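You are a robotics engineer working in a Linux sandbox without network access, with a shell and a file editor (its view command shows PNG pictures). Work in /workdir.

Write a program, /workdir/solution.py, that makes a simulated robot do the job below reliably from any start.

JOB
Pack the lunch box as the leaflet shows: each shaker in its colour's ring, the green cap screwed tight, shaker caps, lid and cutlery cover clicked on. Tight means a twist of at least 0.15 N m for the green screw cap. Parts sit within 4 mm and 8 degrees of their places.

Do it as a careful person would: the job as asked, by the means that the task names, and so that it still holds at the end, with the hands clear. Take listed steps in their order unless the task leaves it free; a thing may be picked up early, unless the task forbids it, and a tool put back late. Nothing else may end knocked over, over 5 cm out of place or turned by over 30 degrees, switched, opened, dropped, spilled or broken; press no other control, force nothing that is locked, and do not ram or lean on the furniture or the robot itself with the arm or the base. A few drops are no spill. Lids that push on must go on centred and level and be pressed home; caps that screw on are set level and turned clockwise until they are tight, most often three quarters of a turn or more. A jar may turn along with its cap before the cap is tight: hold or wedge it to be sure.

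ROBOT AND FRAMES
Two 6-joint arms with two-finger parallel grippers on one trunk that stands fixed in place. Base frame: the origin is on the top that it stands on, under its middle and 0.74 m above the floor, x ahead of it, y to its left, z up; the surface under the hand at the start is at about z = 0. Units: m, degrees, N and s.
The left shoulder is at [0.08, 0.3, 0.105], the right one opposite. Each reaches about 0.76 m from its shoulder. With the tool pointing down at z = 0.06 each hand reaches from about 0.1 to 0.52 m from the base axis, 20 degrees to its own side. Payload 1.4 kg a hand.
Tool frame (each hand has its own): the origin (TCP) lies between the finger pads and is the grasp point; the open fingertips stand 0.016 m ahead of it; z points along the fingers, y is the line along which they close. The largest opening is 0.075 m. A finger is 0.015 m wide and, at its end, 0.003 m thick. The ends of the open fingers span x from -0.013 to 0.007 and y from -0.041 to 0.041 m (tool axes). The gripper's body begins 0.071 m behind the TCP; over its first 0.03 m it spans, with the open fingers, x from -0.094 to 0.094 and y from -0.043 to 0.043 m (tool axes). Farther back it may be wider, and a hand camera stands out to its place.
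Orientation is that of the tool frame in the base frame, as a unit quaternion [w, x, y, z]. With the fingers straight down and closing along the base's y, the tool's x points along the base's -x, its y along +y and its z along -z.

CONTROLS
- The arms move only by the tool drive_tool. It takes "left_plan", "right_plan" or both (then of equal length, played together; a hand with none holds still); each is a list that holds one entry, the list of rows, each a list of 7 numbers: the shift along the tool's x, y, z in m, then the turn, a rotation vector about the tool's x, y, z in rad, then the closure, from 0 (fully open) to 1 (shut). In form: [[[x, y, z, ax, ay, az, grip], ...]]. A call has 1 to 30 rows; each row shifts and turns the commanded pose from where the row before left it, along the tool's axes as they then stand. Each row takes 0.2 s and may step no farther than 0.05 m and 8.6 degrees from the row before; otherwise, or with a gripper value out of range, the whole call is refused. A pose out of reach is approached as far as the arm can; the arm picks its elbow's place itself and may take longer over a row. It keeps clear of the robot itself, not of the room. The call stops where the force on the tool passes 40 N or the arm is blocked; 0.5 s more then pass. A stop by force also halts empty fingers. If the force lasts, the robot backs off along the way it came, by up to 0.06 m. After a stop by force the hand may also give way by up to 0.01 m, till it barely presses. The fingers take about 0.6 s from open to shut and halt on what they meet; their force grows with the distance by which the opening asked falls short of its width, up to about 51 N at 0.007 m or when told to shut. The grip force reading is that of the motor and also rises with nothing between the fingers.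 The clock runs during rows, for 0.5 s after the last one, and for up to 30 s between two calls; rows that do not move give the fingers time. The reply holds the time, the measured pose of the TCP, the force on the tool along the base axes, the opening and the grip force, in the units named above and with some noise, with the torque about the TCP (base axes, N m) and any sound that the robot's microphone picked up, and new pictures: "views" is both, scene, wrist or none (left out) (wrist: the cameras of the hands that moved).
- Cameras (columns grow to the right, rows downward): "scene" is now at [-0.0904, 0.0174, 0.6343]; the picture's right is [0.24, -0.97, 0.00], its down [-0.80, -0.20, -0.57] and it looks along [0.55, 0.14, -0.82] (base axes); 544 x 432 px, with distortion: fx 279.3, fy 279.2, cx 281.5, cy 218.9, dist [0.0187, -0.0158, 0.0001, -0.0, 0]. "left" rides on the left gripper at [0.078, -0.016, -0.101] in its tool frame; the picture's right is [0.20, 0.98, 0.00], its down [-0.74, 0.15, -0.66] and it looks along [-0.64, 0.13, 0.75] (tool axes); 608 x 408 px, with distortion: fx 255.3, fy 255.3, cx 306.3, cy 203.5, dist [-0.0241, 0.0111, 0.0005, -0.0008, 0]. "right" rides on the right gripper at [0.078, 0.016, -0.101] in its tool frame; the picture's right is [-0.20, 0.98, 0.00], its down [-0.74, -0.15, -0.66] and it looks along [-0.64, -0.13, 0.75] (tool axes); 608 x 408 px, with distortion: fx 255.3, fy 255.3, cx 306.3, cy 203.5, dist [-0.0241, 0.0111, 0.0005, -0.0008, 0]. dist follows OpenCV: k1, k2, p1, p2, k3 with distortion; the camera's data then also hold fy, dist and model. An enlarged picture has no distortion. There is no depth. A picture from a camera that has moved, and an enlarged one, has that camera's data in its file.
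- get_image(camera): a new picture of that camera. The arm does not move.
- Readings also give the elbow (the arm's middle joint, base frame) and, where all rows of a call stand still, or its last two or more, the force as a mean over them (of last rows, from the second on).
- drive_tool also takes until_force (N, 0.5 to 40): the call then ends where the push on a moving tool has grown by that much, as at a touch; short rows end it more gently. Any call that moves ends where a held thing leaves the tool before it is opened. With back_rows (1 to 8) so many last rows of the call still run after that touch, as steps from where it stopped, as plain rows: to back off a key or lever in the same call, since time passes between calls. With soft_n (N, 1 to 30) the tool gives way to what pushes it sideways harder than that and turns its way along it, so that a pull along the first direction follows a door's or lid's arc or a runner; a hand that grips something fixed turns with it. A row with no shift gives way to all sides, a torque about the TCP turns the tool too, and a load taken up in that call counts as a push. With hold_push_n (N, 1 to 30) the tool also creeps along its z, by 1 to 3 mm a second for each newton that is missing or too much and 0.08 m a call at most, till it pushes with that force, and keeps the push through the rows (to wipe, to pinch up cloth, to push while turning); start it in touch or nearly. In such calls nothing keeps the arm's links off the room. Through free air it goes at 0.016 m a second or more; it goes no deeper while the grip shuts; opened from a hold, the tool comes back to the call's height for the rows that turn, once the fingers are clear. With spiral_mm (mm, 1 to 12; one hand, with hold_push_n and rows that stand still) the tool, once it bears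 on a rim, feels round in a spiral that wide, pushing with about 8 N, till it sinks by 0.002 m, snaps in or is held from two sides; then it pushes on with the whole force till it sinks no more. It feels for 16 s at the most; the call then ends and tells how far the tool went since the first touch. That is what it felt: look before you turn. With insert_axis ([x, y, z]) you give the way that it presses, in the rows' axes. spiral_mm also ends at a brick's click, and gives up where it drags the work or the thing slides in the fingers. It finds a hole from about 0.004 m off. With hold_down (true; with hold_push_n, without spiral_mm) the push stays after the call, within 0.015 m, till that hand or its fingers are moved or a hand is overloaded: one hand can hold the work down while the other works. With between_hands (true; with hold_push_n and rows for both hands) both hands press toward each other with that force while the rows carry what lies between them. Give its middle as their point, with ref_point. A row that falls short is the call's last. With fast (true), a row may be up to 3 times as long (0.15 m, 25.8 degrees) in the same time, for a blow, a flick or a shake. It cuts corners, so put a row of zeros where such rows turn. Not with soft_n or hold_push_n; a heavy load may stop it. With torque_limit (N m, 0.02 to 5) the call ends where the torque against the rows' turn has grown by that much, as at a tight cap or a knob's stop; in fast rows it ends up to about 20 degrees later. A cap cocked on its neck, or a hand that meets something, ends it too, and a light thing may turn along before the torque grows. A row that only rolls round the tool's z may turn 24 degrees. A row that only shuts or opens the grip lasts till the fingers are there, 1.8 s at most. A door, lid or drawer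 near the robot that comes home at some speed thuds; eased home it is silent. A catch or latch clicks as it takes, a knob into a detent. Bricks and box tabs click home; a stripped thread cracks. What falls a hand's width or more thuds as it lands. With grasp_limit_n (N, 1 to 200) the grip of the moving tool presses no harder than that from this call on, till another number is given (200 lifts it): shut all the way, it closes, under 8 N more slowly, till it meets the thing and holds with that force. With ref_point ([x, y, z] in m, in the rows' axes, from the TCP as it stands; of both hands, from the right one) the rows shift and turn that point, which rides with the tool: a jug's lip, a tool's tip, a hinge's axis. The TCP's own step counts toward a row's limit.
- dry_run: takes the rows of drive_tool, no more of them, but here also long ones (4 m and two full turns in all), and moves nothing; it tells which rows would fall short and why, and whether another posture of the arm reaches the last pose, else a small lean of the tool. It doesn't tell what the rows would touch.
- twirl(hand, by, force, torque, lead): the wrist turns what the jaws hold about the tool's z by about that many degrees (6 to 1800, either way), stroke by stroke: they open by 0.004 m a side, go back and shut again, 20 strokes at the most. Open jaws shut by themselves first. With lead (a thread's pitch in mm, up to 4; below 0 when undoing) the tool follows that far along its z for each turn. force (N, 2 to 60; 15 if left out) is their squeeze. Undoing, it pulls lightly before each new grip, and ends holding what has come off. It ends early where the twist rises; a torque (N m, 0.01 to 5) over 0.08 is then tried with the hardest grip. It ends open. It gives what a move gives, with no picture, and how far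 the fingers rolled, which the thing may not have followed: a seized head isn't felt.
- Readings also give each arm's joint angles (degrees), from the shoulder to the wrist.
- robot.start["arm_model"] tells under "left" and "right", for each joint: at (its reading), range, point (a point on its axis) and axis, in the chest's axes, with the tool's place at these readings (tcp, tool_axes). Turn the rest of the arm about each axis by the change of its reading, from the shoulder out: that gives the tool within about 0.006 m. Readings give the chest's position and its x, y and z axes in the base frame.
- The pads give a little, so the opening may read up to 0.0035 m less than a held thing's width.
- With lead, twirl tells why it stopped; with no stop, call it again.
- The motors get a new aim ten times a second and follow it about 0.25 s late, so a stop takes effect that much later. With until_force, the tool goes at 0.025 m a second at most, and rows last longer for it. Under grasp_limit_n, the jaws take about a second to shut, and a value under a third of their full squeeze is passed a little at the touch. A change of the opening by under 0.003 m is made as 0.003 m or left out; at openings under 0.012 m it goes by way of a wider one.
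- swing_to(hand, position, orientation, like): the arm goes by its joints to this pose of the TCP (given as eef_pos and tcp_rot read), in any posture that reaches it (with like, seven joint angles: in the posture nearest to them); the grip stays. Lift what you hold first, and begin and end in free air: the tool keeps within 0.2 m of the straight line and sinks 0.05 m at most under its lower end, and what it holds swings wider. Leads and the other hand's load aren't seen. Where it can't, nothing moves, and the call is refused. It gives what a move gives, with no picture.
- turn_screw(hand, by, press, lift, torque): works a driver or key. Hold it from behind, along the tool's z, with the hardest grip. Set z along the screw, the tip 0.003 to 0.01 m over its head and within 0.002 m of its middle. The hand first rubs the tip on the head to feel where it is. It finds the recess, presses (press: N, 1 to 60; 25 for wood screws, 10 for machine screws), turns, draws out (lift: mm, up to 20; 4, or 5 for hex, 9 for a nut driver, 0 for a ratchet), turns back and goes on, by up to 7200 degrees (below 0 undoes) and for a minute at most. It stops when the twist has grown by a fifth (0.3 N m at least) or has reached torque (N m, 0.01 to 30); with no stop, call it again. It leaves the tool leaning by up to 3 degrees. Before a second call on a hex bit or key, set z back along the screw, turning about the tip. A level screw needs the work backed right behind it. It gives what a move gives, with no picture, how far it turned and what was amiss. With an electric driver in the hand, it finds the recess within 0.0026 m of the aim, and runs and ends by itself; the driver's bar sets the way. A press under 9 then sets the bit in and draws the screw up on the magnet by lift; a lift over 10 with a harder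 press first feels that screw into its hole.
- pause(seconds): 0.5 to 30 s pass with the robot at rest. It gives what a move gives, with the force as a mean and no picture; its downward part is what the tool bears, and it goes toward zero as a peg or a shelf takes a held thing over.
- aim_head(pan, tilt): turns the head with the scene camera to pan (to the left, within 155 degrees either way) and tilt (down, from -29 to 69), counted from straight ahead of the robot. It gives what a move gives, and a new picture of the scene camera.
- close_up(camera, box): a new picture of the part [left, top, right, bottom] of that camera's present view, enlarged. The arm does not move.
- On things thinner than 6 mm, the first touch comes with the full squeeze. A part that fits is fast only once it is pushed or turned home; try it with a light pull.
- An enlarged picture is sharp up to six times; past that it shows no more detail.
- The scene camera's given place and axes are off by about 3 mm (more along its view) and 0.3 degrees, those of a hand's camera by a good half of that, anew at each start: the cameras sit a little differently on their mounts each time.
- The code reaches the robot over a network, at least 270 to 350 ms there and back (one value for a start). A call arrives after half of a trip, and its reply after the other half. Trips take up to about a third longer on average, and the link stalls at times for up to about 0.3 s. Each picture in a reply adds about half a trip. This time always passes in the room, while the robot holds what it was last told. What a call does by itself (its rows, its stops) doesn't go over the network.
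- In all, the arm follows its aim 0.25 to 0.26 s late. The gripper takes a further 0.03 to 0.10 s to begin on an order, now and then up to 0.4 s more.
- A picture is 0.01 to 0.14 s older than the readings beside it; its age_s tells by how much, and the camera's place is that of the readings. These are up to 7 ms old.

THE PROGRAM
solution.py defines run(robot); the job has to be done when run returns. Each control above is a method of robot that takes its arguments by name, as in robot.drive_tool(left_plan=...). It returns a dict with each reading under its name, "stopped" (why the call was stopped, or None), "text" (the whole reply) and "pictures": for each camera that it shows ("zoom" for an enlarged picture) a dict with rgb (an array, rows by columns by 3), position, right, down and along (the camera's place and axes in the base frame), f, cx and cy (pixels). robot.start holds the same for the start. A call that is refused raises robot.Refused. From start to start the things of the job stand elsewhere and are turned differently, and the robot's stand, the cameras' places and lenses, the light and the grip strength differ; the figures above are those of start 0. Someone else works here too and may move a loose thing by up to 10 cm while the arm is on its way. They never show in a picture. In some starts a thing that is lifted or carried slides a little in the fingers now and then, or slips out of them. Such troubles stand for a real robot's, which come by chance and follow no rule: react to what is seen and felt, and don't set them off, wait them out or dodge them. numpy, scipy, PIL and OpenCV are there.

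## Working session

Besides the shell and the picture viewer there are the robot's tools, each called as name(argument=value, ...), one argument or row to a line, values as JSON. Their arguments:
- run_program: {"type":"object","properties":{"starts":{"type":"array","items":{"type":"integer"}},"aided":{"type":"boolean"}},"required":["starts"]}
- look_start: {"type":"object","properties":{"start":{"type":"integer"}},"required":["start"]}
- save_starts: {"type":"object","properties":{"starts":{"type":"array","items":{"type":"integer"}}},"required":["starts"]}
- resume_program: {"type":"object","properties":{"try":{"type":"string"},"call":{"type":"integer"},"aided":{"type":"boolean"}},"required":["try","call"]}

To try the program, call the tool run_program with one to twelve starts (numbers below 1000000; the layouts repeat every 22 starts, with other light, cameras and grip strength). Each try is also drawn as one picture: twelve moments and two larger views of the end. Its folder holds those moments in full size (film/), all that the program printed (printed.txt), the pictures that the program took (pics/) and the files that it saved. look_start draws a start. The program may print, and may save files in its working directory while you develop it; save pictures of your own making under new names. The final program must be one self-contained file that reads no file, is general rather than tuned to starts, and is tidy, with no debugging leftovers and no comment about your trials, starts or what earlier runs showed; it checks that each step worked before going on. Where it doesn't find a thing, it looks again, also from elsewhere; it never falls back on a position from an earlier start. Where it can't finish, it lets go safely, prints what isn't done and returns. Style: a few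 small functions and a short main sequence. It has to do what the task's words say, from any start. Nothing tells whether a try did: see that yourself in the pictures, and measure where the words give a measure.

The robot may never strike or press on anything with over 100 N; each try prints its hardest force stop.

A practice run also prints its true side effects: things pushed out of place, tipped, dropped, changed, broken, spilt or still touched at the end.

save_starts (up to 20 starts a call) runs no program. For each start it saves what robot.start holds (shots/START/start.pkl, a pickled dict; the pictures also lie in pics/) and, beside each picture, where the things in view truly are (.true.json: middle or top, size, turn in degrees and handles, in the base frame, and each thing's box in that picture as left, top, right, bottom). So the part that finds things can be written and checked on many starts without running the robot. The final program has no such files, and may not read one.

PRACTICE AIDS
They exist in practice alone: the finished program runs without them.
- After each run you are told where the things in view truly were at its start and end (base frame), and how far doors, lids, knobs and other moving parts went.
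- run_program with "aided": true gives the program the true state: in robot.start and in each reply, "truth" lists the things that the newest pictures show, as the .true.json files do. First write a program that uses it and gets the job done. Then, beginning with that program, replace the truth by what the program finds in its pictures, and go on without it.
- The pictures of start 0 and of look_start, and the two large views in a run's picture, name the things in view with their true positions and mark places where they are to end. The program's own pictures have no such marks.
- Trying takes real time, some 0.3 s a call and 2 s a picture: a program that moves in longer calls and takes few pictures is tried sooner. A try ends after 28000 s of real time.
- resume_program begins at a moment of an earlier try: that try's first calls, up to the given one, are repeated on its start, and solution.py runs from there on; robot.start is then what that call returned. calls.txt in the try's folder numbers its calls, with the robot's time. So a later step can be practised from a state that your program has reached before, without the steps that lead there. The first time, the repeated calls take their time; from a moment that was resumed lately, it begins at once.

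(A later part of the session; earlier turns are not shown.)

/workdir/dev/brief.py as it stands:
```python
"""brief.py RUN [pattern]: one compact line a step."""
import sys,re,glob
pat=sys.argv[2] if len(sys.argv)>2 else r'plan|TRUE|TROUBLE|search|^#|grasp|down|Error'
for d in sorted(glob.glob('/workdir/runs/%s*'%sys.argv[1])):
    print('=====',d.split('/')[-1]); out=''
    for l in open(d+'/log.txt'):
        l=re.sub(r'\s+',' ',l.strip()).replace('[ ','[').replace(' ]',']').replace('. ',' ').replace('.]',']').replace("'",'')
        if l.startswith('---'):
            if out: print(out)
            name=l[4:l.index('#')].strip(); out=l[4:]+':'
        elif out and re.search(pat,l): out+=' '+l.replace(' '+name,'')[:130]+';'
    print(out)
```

run_program(
  starts=[0,2,3,4,13,16],
  aided=true,
)

```text
start 0: the program ran to its end; ended at 1100 s after 459 calls; force stops 0; side effects: none; picture: runs/020_start0/film.png
truly, at the start (base frame, m): lunch box middle [0.305, 0.249, 0.021], turned -97.0 degrees; long divider middle [0.486, 0.246, 0.024], turned -85.0 degrees; short divider middle [0.442, 0.242, 0.024], turned -85.0 degrees; ice pack middle [0.428, -0.124, 0.018], turned -92.0 degrees; frittata square middle [0.173, 0.139, 0.015], turned 85.0 degrees; frittata square middle [0.542, -0.154, 0.015], turned -13.0 degrees; orange tomato middle [0.558, -0.073, 0.012], turned -99.0 degrees; orange tomato middle [0.595, -0.019, 0.012], turned -143.0 degrees; orange tomato middle [0.414, 0.068, 0.018], turned 116.0 degrees; dressing pot middle [0.128, -0.135, 0.022], turned -170.0 degrees; salt shaker middle [0.121, 0.18, 0.022], turned -119.0 degrees; pepper shaker middle [0.278, 0.008, 0.022], turned 177.0 degrees; travel fork middle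 [0.421, 0.471, 0.016], turned -118.0 degrees; travel spoon middle [0.468, 0.446, 0.016], turned -118.0 degrees; green screw cap middle [0.248, -0.052, 0.008], turned 171.0 degrees; white shaker cap middle [0.099, 0.098, 0.006], turned -153.0 degrees
truly, at the end (base frame, m): lunch box middle [0.305, 0.249, 0.021], turned -97.0 degrees; long divider middle [0.305, 0.249, 0.022], turned 83.0 degrees; ice pack middle [0.428, -0.124, 0.018], turned -92.0 degrees; frittata square middle [0.173, 0.139, 0.015], turned 85.0 degrees; frittata square middle [0.493, -0.119, 0.015], turned -16.0 degrees; orange tomato middle [0.558, -0.073, 0.012], turned -99.0 degrees; orange tomato middle [0.414, 0.068, 0.018], turned 116.0 degrees; dressing pot middle [0.128, -0.135, 0.022], turned -170.0 degrees; salt shaker middle [0.121, 0.18, 0.022], turned -119.0 degrees; pepper shaker middle [0.278, 0.008, 0.022], turned 177.0 degrees; green screw cap middle [0.248, -0.052, 0.008], turned 171.0 degrees; white shaker cap middle [0.099, 0.098, 0.006], turned -153.0 degrees; black shaker cap middle [0.36, -0.158, 0.006], turned 3.0 degrees; frittata wedge middle [0.272, -0.38, 0.025], turned 0.0 degrees; serving platter middle [0.365, -0.59, 0.008], turned -90.0 degrees; frittata wedge middle [0.272, -0.3, 0.025], turned 0.0 degrees
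calls 459 t 1099.4 cpu 71 MB 268

start 2: the program ran to its end; ended at 2916 s after 1434 calls; force stops 0; side effects: none; picture: runs/020_start2/film.png
truly, at the start (base frame, m): lunch box middle [0.235, 0.328, 0.021], turned 179.0 degrees; long divider middle [0.453, 0.25, 0.024], turned -94.0 degrees; short divider middle [0.409, 0.253, 0.024], turned -94.0 degrees; ice pack middle [0.256, 0.108, 0.018], turned -172.0 degrees; frittata square middle [0.41, 0.077, 0.021], turned 55.0 degrees; frittata square middle [0.448, -0.128, 0.015], turned -24.0 degrees; orange tomato middle [0.301, -0.075, 0.012], turned 170.0 degrees; orange tomato middle [0.41, -0.034, 0.018], turned 26.0 degrees; orange tomato middle [0.228, -0.035, 0.012], turned -118.0 degrees; dressing pot middle [0.104, -0.038, 0.022], turned -5.0 degrees; salt shaker middle [0.18, 0.171, 0.022], turned 127.0 degrees; pepper shaker middle [0.335, 0.188, 0.022], turned -166.0 degrees; travel fork middle [0.374, 0.486, 0.016], turned -54.0 degrees; travel spoon middle [0.416, 0.517, 0.016], turned -54.0 degrees; green screw cap middle [0.304, 0.027, 0.008], turned -95.0 degrees; white shaker cap middle [0.09, 0.139, 0.006], turned 111.0 degrees
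truly, at the end (base frame, m): frittata wedge middle [0.272, -0.38, 0.025], turned 0.0 degrees; serving platter middle [0.365, -0.59, 0.008], turned -90.0 degrees; frittata wedge middle [0.272, -0.3, 0.025], turned 0.0 degrees; frittata wedge middle [0.404, -0.38, 0.025], turned 180.0 degrees
truly, parts that move: green gift box right inner wall turns from 90 (shut) to 0 (open) degrees: 0 at the start, 0 to 0 on the way, 0 at the end
calls 1434 t 2915.5 cpu 106 MB 309

start 3: the program ran to its end; ended at 1317 s after 660 calls; force stops 1, the hardest at 40 N; side effects: none; picture: runs/020_start3/film.png
truly, at the start (base frame, m): lunch box middle [0.219, 0.464, 0.021], turned -167.0 degrees; long divider middle [0.471, 0.482, 0.024], turned -107.0 degrees; short divider middle [0.428, 0.495, 0.024], turned -107.0 degrees; ice pack middle [0.284, 0.17, 0.018], turned -4.0 degrees; frittata square middle [0.312, 0.263, 0.015], turned -162.0 degrees; frittata square middle [0.408, 0.111, 0.015], turned 111.0 degrees; orange tomato middle [0.62, 0.237, 0.012], turned 167.0 degrees; orange tomato middle [0.394, 0.047, 0.012], turned 168.0 degrees; orange tomato middle [0.26, 0.099, 0.012], turned -144.0 degrees; dressing pot middle [0.171, 0.191, 0.022], turned 12.0 degrees; salt shaker middle [0.337, 0.332, 0.022], turned -86.0 degrees; pepper shaker middle [0.593, 0.096, 0.022], turned -176.0 degrees; travel fork middle [0.44, 0.699, 0.016], turned -74.0 degrees; travel spoon middle [0.491, 0.714, 0.016], turned -74.0 degrees; green screw cap middle [0.165, 0.274, 0.008], turned 176.0 degrees; white shaker cap middle [0.193, 0.044, 0.006], turned 159.0 degrees
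truly, at the end (base frame, m): lunch box middle [0.215, 0.459, 0.021], turned -167.0 degrees; long divider middle [0.215, 0.459, 0.022], turned -167.0 degrees; short divider middle [0.215, 0.459, 0.022], turned -77.0 degrees; ice pack middle [0.276, 0.435, 0.022], turned 13.0 degrees; frittata square middle [0.285, 0.511, 0.019], turned -166.0 degrees; frittata square middle [0.236, 0.5, 0.019], turned -167.0 degrees; orange tomato middle [0.121, 0.473, 0.016], turned 131.0 degrees; orange tomato middle [0.184, 0.488, 0.016], turned -133.0 degrees; orange tomato middle [0.151, 0.48, 0.015], turned -87.0 degrees; dressing pot middle [0.159, 0.392, 0.052], turned -13.0 degrees; salt shaker middle [0.151, 0.417, 0.026], turned -113.0 degrees; pepper shaker middle [0.13, 0.402, 0.026], turned -86.0 degrees; green screw cap middle [0.154, 0.377, 0.066], turned 165.0 degrees; white shaker cap middle [0.142, 0.429, 0.04], turned -152.0 degrees; black shaker cap middle [0.13, 0.402, 0.046], turned -1.0 degrees; lunch box lid middle [0.14, 0.728, 0.02], turned -33.0 degrees
calls 660 t 1317.2 cpu 77 MB 291

start 4: the program ran to its end; ended at 891 s after 427 calls; force stops 0; side effects: none; picture: runs/020_start4/film.png
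truly, at the start (base frame, m): lunch box middle [0.323, -0.131, 0.021], turned -89.0 degrees; long divider middle [0.481, -0.174, 0.024], turned -83.0 degrees; short divider middle [0.437, -0.179, 0.024], turned -83.0 degrees; ice pack middle [0.291, -0.365, 0.018], turned -176.0 degrees; frittata square middle [0.414, -0.292, 0.019], turned 11.0 degrees; frittata square middle [0.343, -0.516, 0.015], turned -14.0 degrees; orange tomato middle [0.406, -0.363, 0.018], turned 130.0 degrees; orange tomato middle [0.309, -0.305, 0.012], turned -150.0 degrees; orange tomato middle [0.55, -0.412, 0.012], turned 149.0 degrees; dressing pot middle [0.104, -0.026, 0.022], turned 83.0 degrees; salt shaker middle [0.082, -0.518, 0.022], turned -61.0 degrees; pepper shaker middle [0.246, -0.465, 0.022], turned 57.0 degrees; travel fork middle [0.421, 0.079, 0.016], turned -92.0 degrees; travel spoon middle [0.474, 0.077, 0.016], turned -92.0 degrees; green screw cap middle [0.146, -0.41, 0.008], turned -77.0 degrees; white shaker cap middle [0.528, -0.525, 0.006], turned -170.0 degrees
truly, at the end (base frame, m): lunch box middle [0.281, -0.104, 0.021], turned -88.0 degrees; long divider middle [0.28, -0.104, 0.022], turned -88.0 degrees; short divider middle [0.28, -0.104, 0.022], turned -178.0 degrees; ice pack middle [0.313, -0.048, 0.022], turned -88.0 degrees; frittata square middle [0.245, -0.074, 0.019], turned 90.0 degrees; frittata square middle [0.242, -0.025, 0.019], turned 90.0 degrees; orange tomato middle [0.248, -0.193, 0.016], turned -139.0 degrees; orange tomato middle [0.245, -0.127, 0.016], turned -57.0 degrees; orange tomato middle [0.246, -0.161, 0.016], turned 135.0 degrees; dressing pot middle [0.317, -0.132, 0.026], turned 130.0 degrees; salt shaker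 middle [0.318, -0.169, 0.026], turned 91.0 degrees; pepper shaker middle [0.319, -0.199, 0.026], turned -166.0 degrees; travel fork middle [0.421, 0.079, 0.016], turned -92.0 degrees; travel spoon middle [0.474, 0.077, 0.016], turned -92.0 degrees; green screw cap middle [0.146, -0.41, 0.008], turned -77.0 degrees; white shaker cap middle [0.528, -0.525, 0.006], turned -170.0 degrees
calls 427 t 890.9 cpu 64 MB 285

start 13: the program ran to its end; ended at 186 s after 66 calls; force stops 0; side effects: none; picture: runs/020_start13/film.png
truly, at the start (base frame, m): lunch box middle [0.195, 0.459, 0.021], turned -94.0 degrees; long divider middle [0.489, 0.422, 0.024], turned -83.0 degrees; short divider middle [0.445, 0.416, 0.024], turned -83.0 degrees; ice pack middle [0.589, 0.123, 0.018], turned 92.0 degrees; frittata square middle [0.37, 0.3, 0.021], turned -44.0 degrees; frittata square middle [0.403, 0.111, 0.015], turned -163.0 degrees; orange tomato middle [0.319, 0.191, 0.012], turned 17.0 degrees; orange tomato middle [0.39, 0.204, 0.018], turned -67.0 degrees; orange tomato middle [0.229, 0.082, 0.012], turned 163.0 degrees; dressing pot middle [0.256, 0.214, 0.022], turned -126.0 degrees; salt shaker middle [0.18, 0.051, 0.022], turned 51.0 degrees; pepper shaker middle [0.252, 0.286, 0.022], turned 22.0 degrees; travel fork middle [0.365, 0.674, 0.016], turned -118.0 degrees; travel spoon middle [0.412, 0.65, 0.016], turned -118.0 degrees; green screw cap middle [0.072, 0.13, 0.008], turned -111.0 degrees; white shaker cap middle [0.313, 0.457, 0.006], turned -139.0 degrees
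truly, at the end (base frame, m): lunch box middle [0.195, 0.459, 0.021], turned -94.0 degrees; long divider middle [0.489, 0.422, 0.024], turned -83.0 degrees; short divider middle [0.445, 0.416, 0.024], turned -83.0 degrees; ice pack middle [0.589, 0.123, 0.018], turned 92.0 degrees; frittata square middle [0.37, 0.3, 0.021], turned -44.0 degrees; frittata square middle [0.403, 0.111, 0.015], turned -163.0 degrees; orange tomato middle [0.319, 0.191, 0.012], turned 17.0 degrees; orange tomato middle [0.39, 0.204, 0.018], turned -67.0 degrees; orange tomato middle [0.229, 0.082, 0.012], turned 163.0 degrees; dressing pot middle [0.256, 0.214, 0.022], turned -126.0 degrees; salt shaker middle [0.18, 0.051, 0.022], turned 51.0 degrees; pepper shaker middle [0.252, 0.286, 0.022], turned 22.0 degrees; travel fork middle [0.365, 0.674, 0.016], turned -118.0 degrees; travel spoon middle [0.412, 0.65, 0.016], turned -118.0 degrees; green screw cap middle [0.072, 0.13, 0.008], turned -111.0 degrees; white shaker cap middle [0.313, 0.457, 0.006], turned -139.0 degrees
(most recent call last):
  File "/workdir/dev/harness.py", line 65, in run
    try: fn(R)
         ~~^^^
  File "solution.py", line 6, in run
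    get_ready(scene); save(scene,'calibrated')
    ~~~~~~~~~^^^^^^^
  File "/workdir/src/m_job.py", line 32, in get_ready
    calibrate(scene, arm)
    ~~~~~~~~~^^^^^^^^^^^^
  File "/workdir/src/j_calibrate.py", line 86, in calibrate
    travel(scene, arm, tool)
    ~~~~~~^^^^^^^^^^^^^^^^^^
  File "/workdir/src/i_route.py", line 102, in travel
    raise Trouble(f'the {arm.hand} arm cannot reach that far')
lib.Trouble: the right arm cannot reach that far

calls 66 t 185.1 cpu 29 MB 271

start 16: the program ran to its end; ended at 177 s after 66 calls; force stops 0; side effects: none; picture: runs/020_start16/film.png
truly, at the start (base frame, m): lunch box middle [0.201, 0.517, 0.021], turned -90.0 degrees; long divider middle [0.369, 0.505, 0.024], turned -90.0 degrees; short divider middle [0.325, 0.505, 0.024], turned -90.0 degrees; ice pack middle [0.205, 0.255, 0.018], turned 4.0 degrees; frittata square middle [0.423, 0.111, 0.015], turned 38.0 degrees; frittata square middle [0.204, 0.17, 0.015], turned 155.0 degrees; orange tomato middle [0.309, 0.356, 0.012], turned 144.0 degrees; orange tomato middle [0.472, 0.286, 0.012], turned 107.0 degrees; orange tomato middle [0.288, 0.209, 0.018], turned 68.0 degrees; salt shaker middle [-0.044, 0.152, 0.022], turned -130.0 degrees; pepper shaker middle [0.013, 0.45, 0.022], turned 163.0 degrees; travel fork middle [0.268, 0.735, 0.016], turned -105.0 degrees; travel spoon middle [0.319, 0.722, 0.016], turned -105.0 degrees; green screw cap middle [-0.039, 0.259, 0.008], turned -74.0 degrees; white shaker cap middle [-0.045, 0.422, 0.006], turned 89.0 degrees; black shaker cap middle [0.115, 0.161, 0.006], turned -20.0 degrees
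truly, at the end (base frame, m): lunch box middle [0.201, 0.517, 0.021], turned -90.0 degrees; long divider middle [0.369, 0.505, 0.024], turned -90.0 degrees; ice pack middle [0.205, 0.255, 0.018], turned 4.0 degrees; frittata square middle [0.423, 0.111, 0.015], turned 38.0 degrees; frittata square middle [0.204, 0.17, 0.015], turned 155.0 degrees; orange tomato middle [0.309, 0.356, 0.012], turned 144.0 degrees; orange tomato middle [0.472, 0.286, 0.012], turned 107.0 degrees; orange tomato middle [0.288, 0.209, 0.018], turned 68.0 degrees; dressing pot middle [0.172, 0.349, 0.022], turned -154.0 degrees; salt shaker middle [-0.044, 0.152, 0.022], turned -130.0 degrees; pepper shaker middle [0.013, 0.45, 0.022], turned 163.0 degrees; black shaker cap middle [0.115, 0.161, 0.006], turned -20.0 degrees; lunch box lid middle [0.104, 0.811, 0.02], turned 117.0 degrees; cutlery cover middle [0.415, 0.92, 0.011], turned 139.0 degrees; frittata wedge middle [0.304, 0.03, 0.025], turned 180.0 degrees; frittata wedge middle [0.172, 0.03, 0.025], turned 0.0 degrees
(most recent call last):
  File "/workdir/dev/harness.py", line 65, in run
    try: fn(R)
         ~~^^^
  File "solution.py", line 6, in run
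    get_ready(scene); save(scene,'calibrated')
    ~~~~~~~~~^^^^^^^
  File "/workdir/src/m_job.py", line 32, in get_ready
    calibrate(scene, arm)
    ~~~~~~~~~^^^^^^^^^^^^
  File "/workdir/src/j_calibrate.py", line 86, in calibrate
    travel(scene, arm, tool)
    ~~~~~~^^^^^^^^^^^^^^^^^^
  File "/workdir/src/i_route.py", line 102, in travel
    raise Trouble(f'the {arm.hand} arm cannot reach that far')
lib.Trouble: the right arm cannot reach that far

calls 66 t 176.2 cpu 29 MB 274
```

```bash
cd /workdir; for s in 0 2 3 4; do head -12 runs/020_start$s/log.txt | cut -c1-700 | grep -v "^left [0-9]\|^right [0-9]"; done; python3 dev/brief.py 020_start0 'TRUE|TROUBLE|search|moved|^#|caught|Error|verify|room' | cut -c1-900
```

```text
left fingers 0.59 [0.8 1.1 0.4]
right fingers 0.57 [-0.8 -3.2  4.1]
== checkpoint calibrated call 78 t 222.9 cpu 37
survey {'box': array([ 2.5, -1.4,  0. , -0.3]), 'lid': array([ 1.9, -1.2, -0.1, -0.4]), 'cover': array([-1. , -1.6, -0.1,  0.2]), 'long divider': array([ 0.7, -0.9,  0. ,  0.5]), 'short divider': array([ 0.9, -1.1, -0. ,  0.5]), 'ice pack': array([ 0.7, -0.2, -0.2,  1.7]), 'frittata 1': array([ 1. , -1.6, 19. ,  0.7]), 'frittata 2': 'MISSING', 'tomato 1': array([ 1.6, -1.3, -4.7,  0. ]), 'tomato 2': array([38.4, 52.2, -4.4,  0. ]), 'tomato 3': array([ 2.2, -1. , -2. ,  0. ]), 'pot': array([ 2.1, -1.6,  0.1,  0. ]), 'salt shaker': array([-0.7, -0.9,  0. ,  0. ]), 'pepper shaker': array([ 2.3, -1.3,  0.1,  0. ]), 'green cap': array([ 2. , -0.9,  0.1,  0. ]), 'white cap': array([1.1, 0.3, 0.2, 
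--- long divider # 78
plan long divider 1.6 ('left', 0.0) None 1.3 0.3
  blur long divider 2.03
  side view 1.0 [-50. -70.  15.  -0.  -0.  -0.]
left fingers 0.61 [-2.8  1.5  1.2]
right fingers 0.57 [-0.1  1.1 -0.9]
== checkpoint calibrated call 82 t 228.5 cpu 37
survey {'box': array([ 4.2,  3.3,  0.1, -0.3]), 'lid': array([ 5.1,  4.9, -0. , -0.3]), 'cover': None, 'long divider': array([3.9, 2. , 0. , 0.1]), 'short divider': array([ 4. ,  2. , -0. ,  0.1]), 'ice pack': array([ 5.3,  1.9, -0.2, -0.4]), 'frittata 1': array([ 6.8,  2.6, -5.9,  1. ]), 'frittata 2': array([ 4.9,  2.5, -2.9,  1.3]), 'tomato 1': array([ 5.9,  1.9, -1.7,  0. ]), 'tomato 2': array([ 6.1,  1.1, -1.4,  0. ]), 'tomato 3': array([ 5.7,  2.5, -4.2,  0. ]), 'pot': array([6.1, 1.1, 0.1, 0. ]), 'salt shaker': array([4.5, 2. , 0.3, 0. ]), 'pepper shaker': array([ 5.6,  2.5, -0. ,  0. ]), 'green cap': array([ 5.8,  2.3, -1.8,  0. ]), 'white cap': array([3.9, 2. , 0.2, 0. ]), 'black cap
--- long divider # 82
plan long divider 1.5 ('left', -12.0) None 0.7 0.6
  blur long divider 1.28
  side view 0.81 [ 0.  0. 15. -4. 12. 40.]
left fingers 0.58 [-0.1 -1.8 -1.5]
right fingers 0.59 [-1.  -0.   1.4]
== checkpoint calibrated call 79 t 212.2 cpu 35
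survey {'box': array([-7. ,  2.7,  0. ,  0.4]), 'lid': array([-10.3,   4. ,   0.2,   0.6]), 'cover': array([-9.8,  5.3,  0.1,  0.4]), 'long divider': array([-10.4,   3.6,  -0. ,   0.6]), 'short divider': array([-9.6,  3.1, -0. ,  0.6]), 'ice pack': array([-4.6,  2.9,  0. ,  1.1]), 'frittata 1': array([-5.5,  3.4, -0.7,  0.5]), 'frittata 2': array([-5. ,  5.3, -0.5,  0.2]), 'tomato 1': array([-3.9,  5. , -0.5,  0. ]), 'tomato 2': array([-4.3,  4.1, -0.3,  0. ]), 'tomato 3': array([-7. ,  5.4, -0.8,  0. ]), 'pot': array([-4.7,  4. ,  0. ,  0. ]), 'salt shaker': array([-6.3,  4. , -0. ,  0. ]), 'pepper shaker': array([-6. ,  6.5, -0.1,  0. ]), 'green cap': array([-5.7,  3.4, -0. ,  0. ]), 'whit
--- long divider # 79
plan long divider 1.3 ('left', 12.0) None 1.2 0.0
  blur long divider 2.9
  side view 0.84 [ -0.  -0.  15.  -0.   0. -80.]
left fingers 0.58 [-0.3  0.9  1.3]
right fingers 0.58 [ 0.9 -1.2 -0.5]
== checkpoint calibrated call 78 t 217.2 cpu 36
survey {'box': array([ 41.8, -25. ,   4.9,  -0.2]), 'lid': array([-2.4,  1.4,  0.2, -0.1]), 'cover': array([-1.4,  1.7, -0.1, -0. ]), 'long divider': array([-1.1,  0.7,  0. , -0.7]), 'short divider': array([-0.8,  0.8, -0. , -0.7]), 'ice pack': array([-2.2,  0.1, -0. , -0.9]), 'frittata 1': array([-0.4, -0.8,  1.8,  1.4]), 'frittata 2': array([-0.9,  0.1,  2.6,  2.6]), 'tomato 1': array([-1.1, -0. ,  6.6,  0. ]), 'tomato 2': array([ 0.7,  0.8, -1.4,  0. ]), 'tomato 3': array([-0. ,  0.7,  0.4,  0. ]), 'pot': array([-2.7,  1.8,  0. ,  0. ]), 'salt shaker': array([-1.1, -0.5,  0. ,  0. ]), 'pepper shaker': array([-0.5, -1. ,  0.1,  0. ]), 'green cap': array([-0.8, -1.3,  0. ,  0. ]), 'white ca
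--- long divider # 78
plan long divider 0.7 ('right', 0.0) None 0.6 0.1
  blur long divider 2.03
  side view 0.93 [-45. -54.  15.   0.  -0. -40.]
===== 020_start0
long divider # 78: verify 0.97 347 [0.7 0.3 -0.2 -0.2 0.8 0.1]; TRUE [1 0.1 4 180] tilt 0 top 40;
short divider # 129: TROUBLE the fingers missed the;
short divider # 139: verify 0.85 230 [0.9 1.7 -0.1 0.2 0.9 -0.1]; TRUE [0 0 4 90] tilt 0 top 40;
frittata 1 # 166: search 0.21 94 None; TROUBLE the is not where it was;
frittata 1 # 168: search 0.06 125 None; TROUBLE the is not where it was;
frittata 1 # 231: search 0.41 98 None; TROUBLE the is not where it was;
frittata 1 # 304: TROUBLE the fingers missed the;
frittata 1 # 372: search 0.12 78 None; TROUBLE the is not where it was;
frittata 1 # 376: TROUBLE the right hand cannot get there with the;
frittata 1 # 458: TROUBLE no hand can get at the;
```

```bash
cd /workdir; for s in 2 3 4; do python3 dev/brief.py 020_start$s 'TRUE|TROUBLE|search|moved|^#|caught|Error|room|draw' | cut -c1-420; done; grep -h -B1 -A3 "^left fingers\|^right fingers" runs/020_start0/log.txt | head -12
```

```text
===== 020_start2
long divider # 82: TRUE [0 0 4 180] tilt 0 top 40;
short divider # 110: TRUE [0 -1 4 -90] tilt 0 top 40;
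frittata 1 # 137: TRUE [-80.4 -35.4 4 180] tilt 0 top 34;
frittata 2 # 164: TRUE [-30.4 -35.5 4 -179] tilt 0 top 34;
ice pack # 185: TRUE [-54.7 37.1 4 0] tilt 0 top 40;
tomato 1 # 207: TRUE [24.6 -36.6 1 35] tilt 13 top 31;
tomato 2 # 235: TRUE [55.6 -35 0 91] tilt 13 top 32;
tomato 3 # 258: room [-32 -25 0 0 0 18] 5148 223 left 0; caught [-5.1 1.1 7.9 0.5 1.2 0.5]; caught [-5.2 0.7 7.4 0.4 1.3 0.5]; caught [0 0.4 11.3 0.4 0.3 0.3]; caught [-3.2 0.5 7 0.6 0.7 0.5]; caught [-2.3 -0.6 9 0.2 0.7 0.6]; caught [-4.9 0.4 7.4 0.5 1.4 0.5]; TROUBLE the does not go into its place;
tomato 3 # 345: moved 0.15 [6.9 19.8 -0 0 -0 0]; caught [-5.7 1.1 8.4 0.6 1.5 0.5]; caught [-5.6 1 8.3 0.5 1.5 0.3]; caught [-6.7 1.2 8.7 0.3 1.4 0.4]; caught [-4.8 0.8 7.2 0.5 1.1 0.4]; caught [-3.6 -0.5 9.3 0 0.8 0.6]; caught [-5.5 0.6 8.4 0.3 1.4 0.7]; TROUBLE the does not go into its place;
tomato 3 # 433: caught [-6.6 1.6 14.4 1.1 2.1 0.9]; caught [-7.9 2.1 14.7 1.2 2.3 0.9]; caught [-2.3 2 16.4 1.1 0.8 0.5]; caught [-6.1 1.9 14.1 1 1.8 0.9]; caught [-2.5 1.9 16.1 0.9 0.9 0.5]; caught [-8 1.7 14.1 1.1 2.3 1]; TROUBLE the does not go into its place;
tomato 3 # 526: caught [-4.1 2 9 0.8 1.1 0.5]; caught [-5.8 1.5 8 0.4 1.3 0.4]; caught [-0.3 0.6 11.9 0.4 0.2 0.4]; caught [-5.3 0.8 7.3 0.3 1.3 0.2]; caught [-4.5 0.1 8.8 0.3 1.1 0.6]; caught [-5.3 1.1 8.2 0.5 1.4 0.2]; TROUBLE the does not go into its place;
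tomato 3 # 611: TRUE [87.3 -36.5 0 -135] tilt 100 top 32;
pepper shaker # 671: TRUE [96.6 35.8 4 74] tilt 0 top 47;
salt shaker # 697: TRUE [67.5 35.8 4 -7] tilt 0 top 47;
pot # 722: TRUE [30.1 36.1 4 -111] tilt 0 top 48;
black cap # 753: #773 heard: snap; TRUE [96.6 35.8 40 25] tilt 0 top 52;
white cap # 776: #800 heard: snap; TRUE [67.5 35.8 40 -11] tilt 0 top 52;
green cap # 803: TRUE [29.2 36.4 38 -133] tilt 0 top 53;
lid # 879: #904 heard: snap; TRUE [31.6 -259.8 0 102] tilt 0 top 39 stale;
spoon # 907: TRUE [0.7 14.3 59 0] tilt 0 top 67;
fork # 929: caught [0.3 -0 4.7 -0.1 -0 -0]; caught [-0.2 0.6 5.4 -0.2 0.2 0.1]; caught [0.5 0.4 5.9 -0.1 0.1 0.1]; caught [0.6 0.1 5.6 -0.2 -0 0.3]; caught [0.6 -0.4 7.1 -0 -0.1 0.1]; caught [0.3 0.5 6.5 -0.4 0 -0.2]; TROUBLE the does not go into its place;
fork # 998: caught [1.7 0.2 4.1 -0.1 -0.5 0.2]; caught [0.9 0.5 4.5 -0.2 -0.2 0.2]; caught [0.7 0.3 5.2 -0.2 -0.2 0.1]; caught [0.8 0.2 5.8 -0.2 -0.3 0.3]; caught [0.8 0.1 7.1 -0.3 -0.1 0]; caught [1.4 -0 5.9 -0.2 -0.4 0.5]; TROUBLE the does not go into its place;
fork # 1083: caught [0 0 5.3 -0 -0.3 0.2]; caught [1.3 0.1 6.5 0 -0.2 0]; caught [0.3 -0 6.5 -0 -0 -0.2]; caught [0.6 0.1 6.6 -0.1 -0.2 -0]; caught [0.7 0.2 7.4 -0.3 -0.2 0.1]; caught [0.8 -0.2 7.5 -0.2 -0.1 0]; TROUBLE the does not go into its place;
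fork # 1163: search 0.28 180 None; TROUBLE the is not where it was;
fork # 1175: TROUBLE not found:;
fork # 1261: TROUBLE not found:;
fork # 1347: TROUBLE not found:;
===== 020_start3
long divider # 79: TRUE [0 0 4 0] tilt 0 top 40;
short divider # 107: TRUE [0 0 4 90] tilt 0 top 40;
frittata 1 # 135: TRUE [-79.7 -33.9 4 0] tilt 0 top 34;
frittata 2 # 155: TRUE [-30.7 -35 4 0] tilt 0 top 34;
ice pack # 175: TRUE [-52.8 37.9 4 179] tilt 0 top 40;
tomato 1 # 197: TRUE [21.5 -35.8 0 34] tilt 14 top 32;
tomato 2 # 220: TRUE [54.3 -36.1 3 81] tilt 1 top 28;
tomato 3 # 242: TRUE [88 -36.7 3 -57] tilt 5 top 30;
pepper shaker # 281: #320 left hand out of reach, approached as far as the arm can: row 1 (row 1: the arm would meet the robots body; short by 0.009 m ; TROUBLE the left arm was stopped: out of reach;
pepper shaker # 321: caught [-3.6 -0.2 13.8 0.3 1.6 -0.8]; caught [-2.8 0.3 12.9 0.6 1.6 -0.7]; TRUE [95.8 36.9 4 75] tilt 0 top 47;
salt shaker # 377: TRUE [66.9 35.9 4 77] tilt 0 top 47;
pot # 400: TRUE [29.3 36.7 4 -168] tilt 0 top 48;
black cap # 423: #443 left hand out of reach, approached as far as the arm can: row 1 (row 1: the arm would meet the robots body; short by 0.004 m ; caught [-0.3 1.4 0.2 0.9 0.3 0.2]; #457 heard: snap; TRUE [94.8 37.1 70 160] tilt 2 top 83 stale;
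white cap # 460: #479 heard: snap; TRUE [66.9 35.9 40 25] tilt 0 top 52;
green cap # 482: #528 STOP stopped in row 2 (left hand): the force on the tool passed its limit at 40 N (the readings are from after the stop); the; #528 stops so far: 1, the hardest at 40 N; #528 stopped in row 2 (left hand): the force on the tool passed its limit at 40 N (the readings are from after the stop); the comm; #529 stops so far: 1, the hardest at 40 N; TROUBLE the left arm was stopped: stopped in row 2 (l
green cap # 529: #530 stops so far: 1, the hardest at 40 N; #531 STOP stopped in row 7 (left hand): the held thing left the tool; the commanded pose is now the measured one; #531 stops so far: 1, the hardest at 40 N; #531 stopped in row 7 (left hand): the held thing left the tool; the commanded pose is now the measured one; #532 stops so far: 1, the hardest at 40 N; TROUBLE the left arm was stopped: stopped in row 7 
green cap # 532: #533 stops so far: 1, the hardest at 40 N; #534 stops so far: 1, the hardest at 40 N; #535 stops so far: 1, the hardest at 40 N; #536 stops so far: 1, the hardest at 40 N; #537 stops so far: 1, the hardest at 40 N; #556 stops so far: 1, the hardest at 40 N; #557 stops so far: 1, the hardest at 40 N; #558 stops so far: 1, the hardest at 40 N; search 0.3 38 None; TROUBLE the is not where it was;
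green cap # 559: #560 stops so far: 1, the hardest at 40 N; #561 stops so far: 1, the hardest at 40 N; #562 stops so far: 1, the hardest at 40 N; #581 stops so far: 1, the hardest at 40 N; #582 stops so far: 1, the hardest at 40 N; #583 stops so far: 1, the hardest at 40 N; search 0.26 32 None; TROUBLE the is not where it was;
green cap # 584: #585 stops so far: 1, the hardest at 40 N; #586 stops so far: 1, the hardest at 40 N; #587 stops so far: 1, the hardest at 40 N; #606 stops so far: 1, the hardest at 40 N; #607 stops so far: 1, the hardest at 40 N; #608 stops so far: 1, the hardest at 40 N; moved box 0.25 [2.1 3.7 -0 -1.8 0.3 -178.5]; search 0.07 92 None; TROUBLE the is not where it was;
green cap # 609: #610 stops so far: 1, the hardest at 40 N; #611 stops so far: 1, the hardest at 40 N; #612 stops so far: 1, the hardest at 40 N; #631 stops so far: 1, the hardest at 40 N; #632 stops so far: 1, the hardest at 40 N; #633 stops so far: 1, the hardest at 40 N; search 0.12 31 None; TROUBLE the is not where it was;
green cap # 634: #635 stops so far: 1, the hardest at 40 N; #636 stops so far: 1, the hardest at 40 N; #637 stops so far: 1, the hardest at 40 N; #656 stops so far: 1, the hardest at 40 N; #657 stops so far: 1, the hardest at 40 N; #658 stops so far: 1, the hardest at 40 N; search 0.11 42 None; TROUBLE the is not where it was; #660 stops so far: 1, the hardest at 40 N;
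===== 020_start4
long divider # 78: search box 0.1 709 None; TROUBLE the box is not where it was;
long divider # 88: TRUE [-0 0 4 1] tilt 0 top 40;
short divider # 150: TRUE [-0 0 4 -89] tilt 0 top 40;
frittata 1 # 177: TRUE [-79.7 -36.6 4 179] tilt 0 top 34;
frittata 2 # 198: TRUE [-30.6 -35.5 4 178] tilt 0 top 34;
ice pack # 225: TRUE [-54.4 34 4 1] tilt 0 top 40;
tomato 1 # 249: TRUE [22.4 -35.4 3 31] tilt 3 top 29;
tomato 2 # 271: TRUE [56.4 -36 2 -136] tilt 8 top 30;
tomato 3 # 299: TRUE [88.4 -34.5 2 -50] tilt 6 top 30;
pepper shaker # 321: TRUE [95.6 36.3 4 -77] tilt 0 top 47;
salt shaker # 343: TRUE [66.7 36.8 4 180] tilt 0 top 47;
pot # 366: TRUE [29.6 36.5 4 -142] tilt 0 top 48;
black cap # 388: TROUBLE the fingers missed the;
black cap # 399: #400 right hand out of reach, approached as far as the arm can: row 6 (row 6: the arm would meet the robots body; short by 0.0 m a; TROUBLE the right arm was stopped: out of reach;
black cap # 401: #402 right hand out of reach, approached as far as the arm can: row 4 (row 4: the arm would meet the robots body; short by 0.002 m; TROUBLE the right arm was stopped: out of reach;
black cap # 405: #406 right hand out of reach, approached as far as the arm can: row 3 (row 3: the arm would meet the robots body; short by 0.002 m; TROUBLE the right arm was stopped: out of reach;
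black cap # 409: #410 right hand out of reach, approached as far as the arm can: row 3 (row 3: the arm would meet the robots body; short by 0.001 m; TROUBLE the right arm was stopped: out of reach;
black cap # 413: #414 right hand out of reach, approached as far as the arm can: row 3 (row 3: the arm would meet the robots body; short by 0.002 m; TROUBLE the right arm was stopped: out of reach;
black cap # 415: TROUBLE the fingers missed the;
left fingers 0.59 [0.8 1.1 0.4]
left 96 0.57 [-12.24   0.47  -4.33  -0.39   1.53  -2.6   -1.44  -0.98  -1.05   0.     0.19   0.5   -1.86  -2.66  -0.25   0.22   0.03]
left 98 0.57 [-12.59  -0.31  -5.2   -0.38   0.82  -2.2   -1.83  -0.89  -1.02   0.03   0.02   0.74  -1.76  -2.79  -0.2    0.15   0.03]
right fingers 0.57 [-0.8 -3.2  4.1]
right 65 0.45 [ 1.11 -2.47 -2.65 -0.58 -0.91  0.17 -0.94 -0.59  5.14  0.09  0.05 -0.   -0.54 -1.07 -0.   -0.29  0.03]
right 65 0.4 [ 0.5  -3.11 -1.51 -0.6  -0.64  0.19 -1.07 -0.6   5.12  0.08  0.02  0.06 -0.53 -1.03 -0.02 -0.2   0.03]
== checkpoint calibrated call 78 t 222.9 cpu 37
```

```bash
cd /workdir; ls; wc -l src/*.py dev/*.py; cat solution.py
```

```text
dev
pics
runs
shots
solution.py
src
start0
tmp
    64 src/a_geometry.py
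   117 src/b_solids.py
   107 src/c_parts.py
   199 src/d_fit.py
    95 src/e_kin.py
    68 src/f_search.py
   180 src/g_arm.py
   116 src/h_scene.py
   103 src/i_route.py
   103 src/j_calibrate.py
    91 src/k_plan.py
   375 src/l_moves.py
   115 src/m_job.py
    12 dev/brief.py
     7 dev/calls.py
    84 dev/harness.py
    49 dev/kin.py
    27 dev/lib.py
    30 dev/mont.py
    13 dev/rect.py
    41 dev/util.py
    32 dev/x.py
  2028 total
import sys; sys.path.insert(0,'/workdir/dev')
from harness import *
@main
def run(R):
    scene=R.scene=Scene(R)
    get_ready(scene); save(scene,'calibrated')
    log('survey',{n:err(R,p) if p.known else 'MISSING' for n,p in scene.parts.items() if p.kind.holds})
    work(scene); finish(scene)
```

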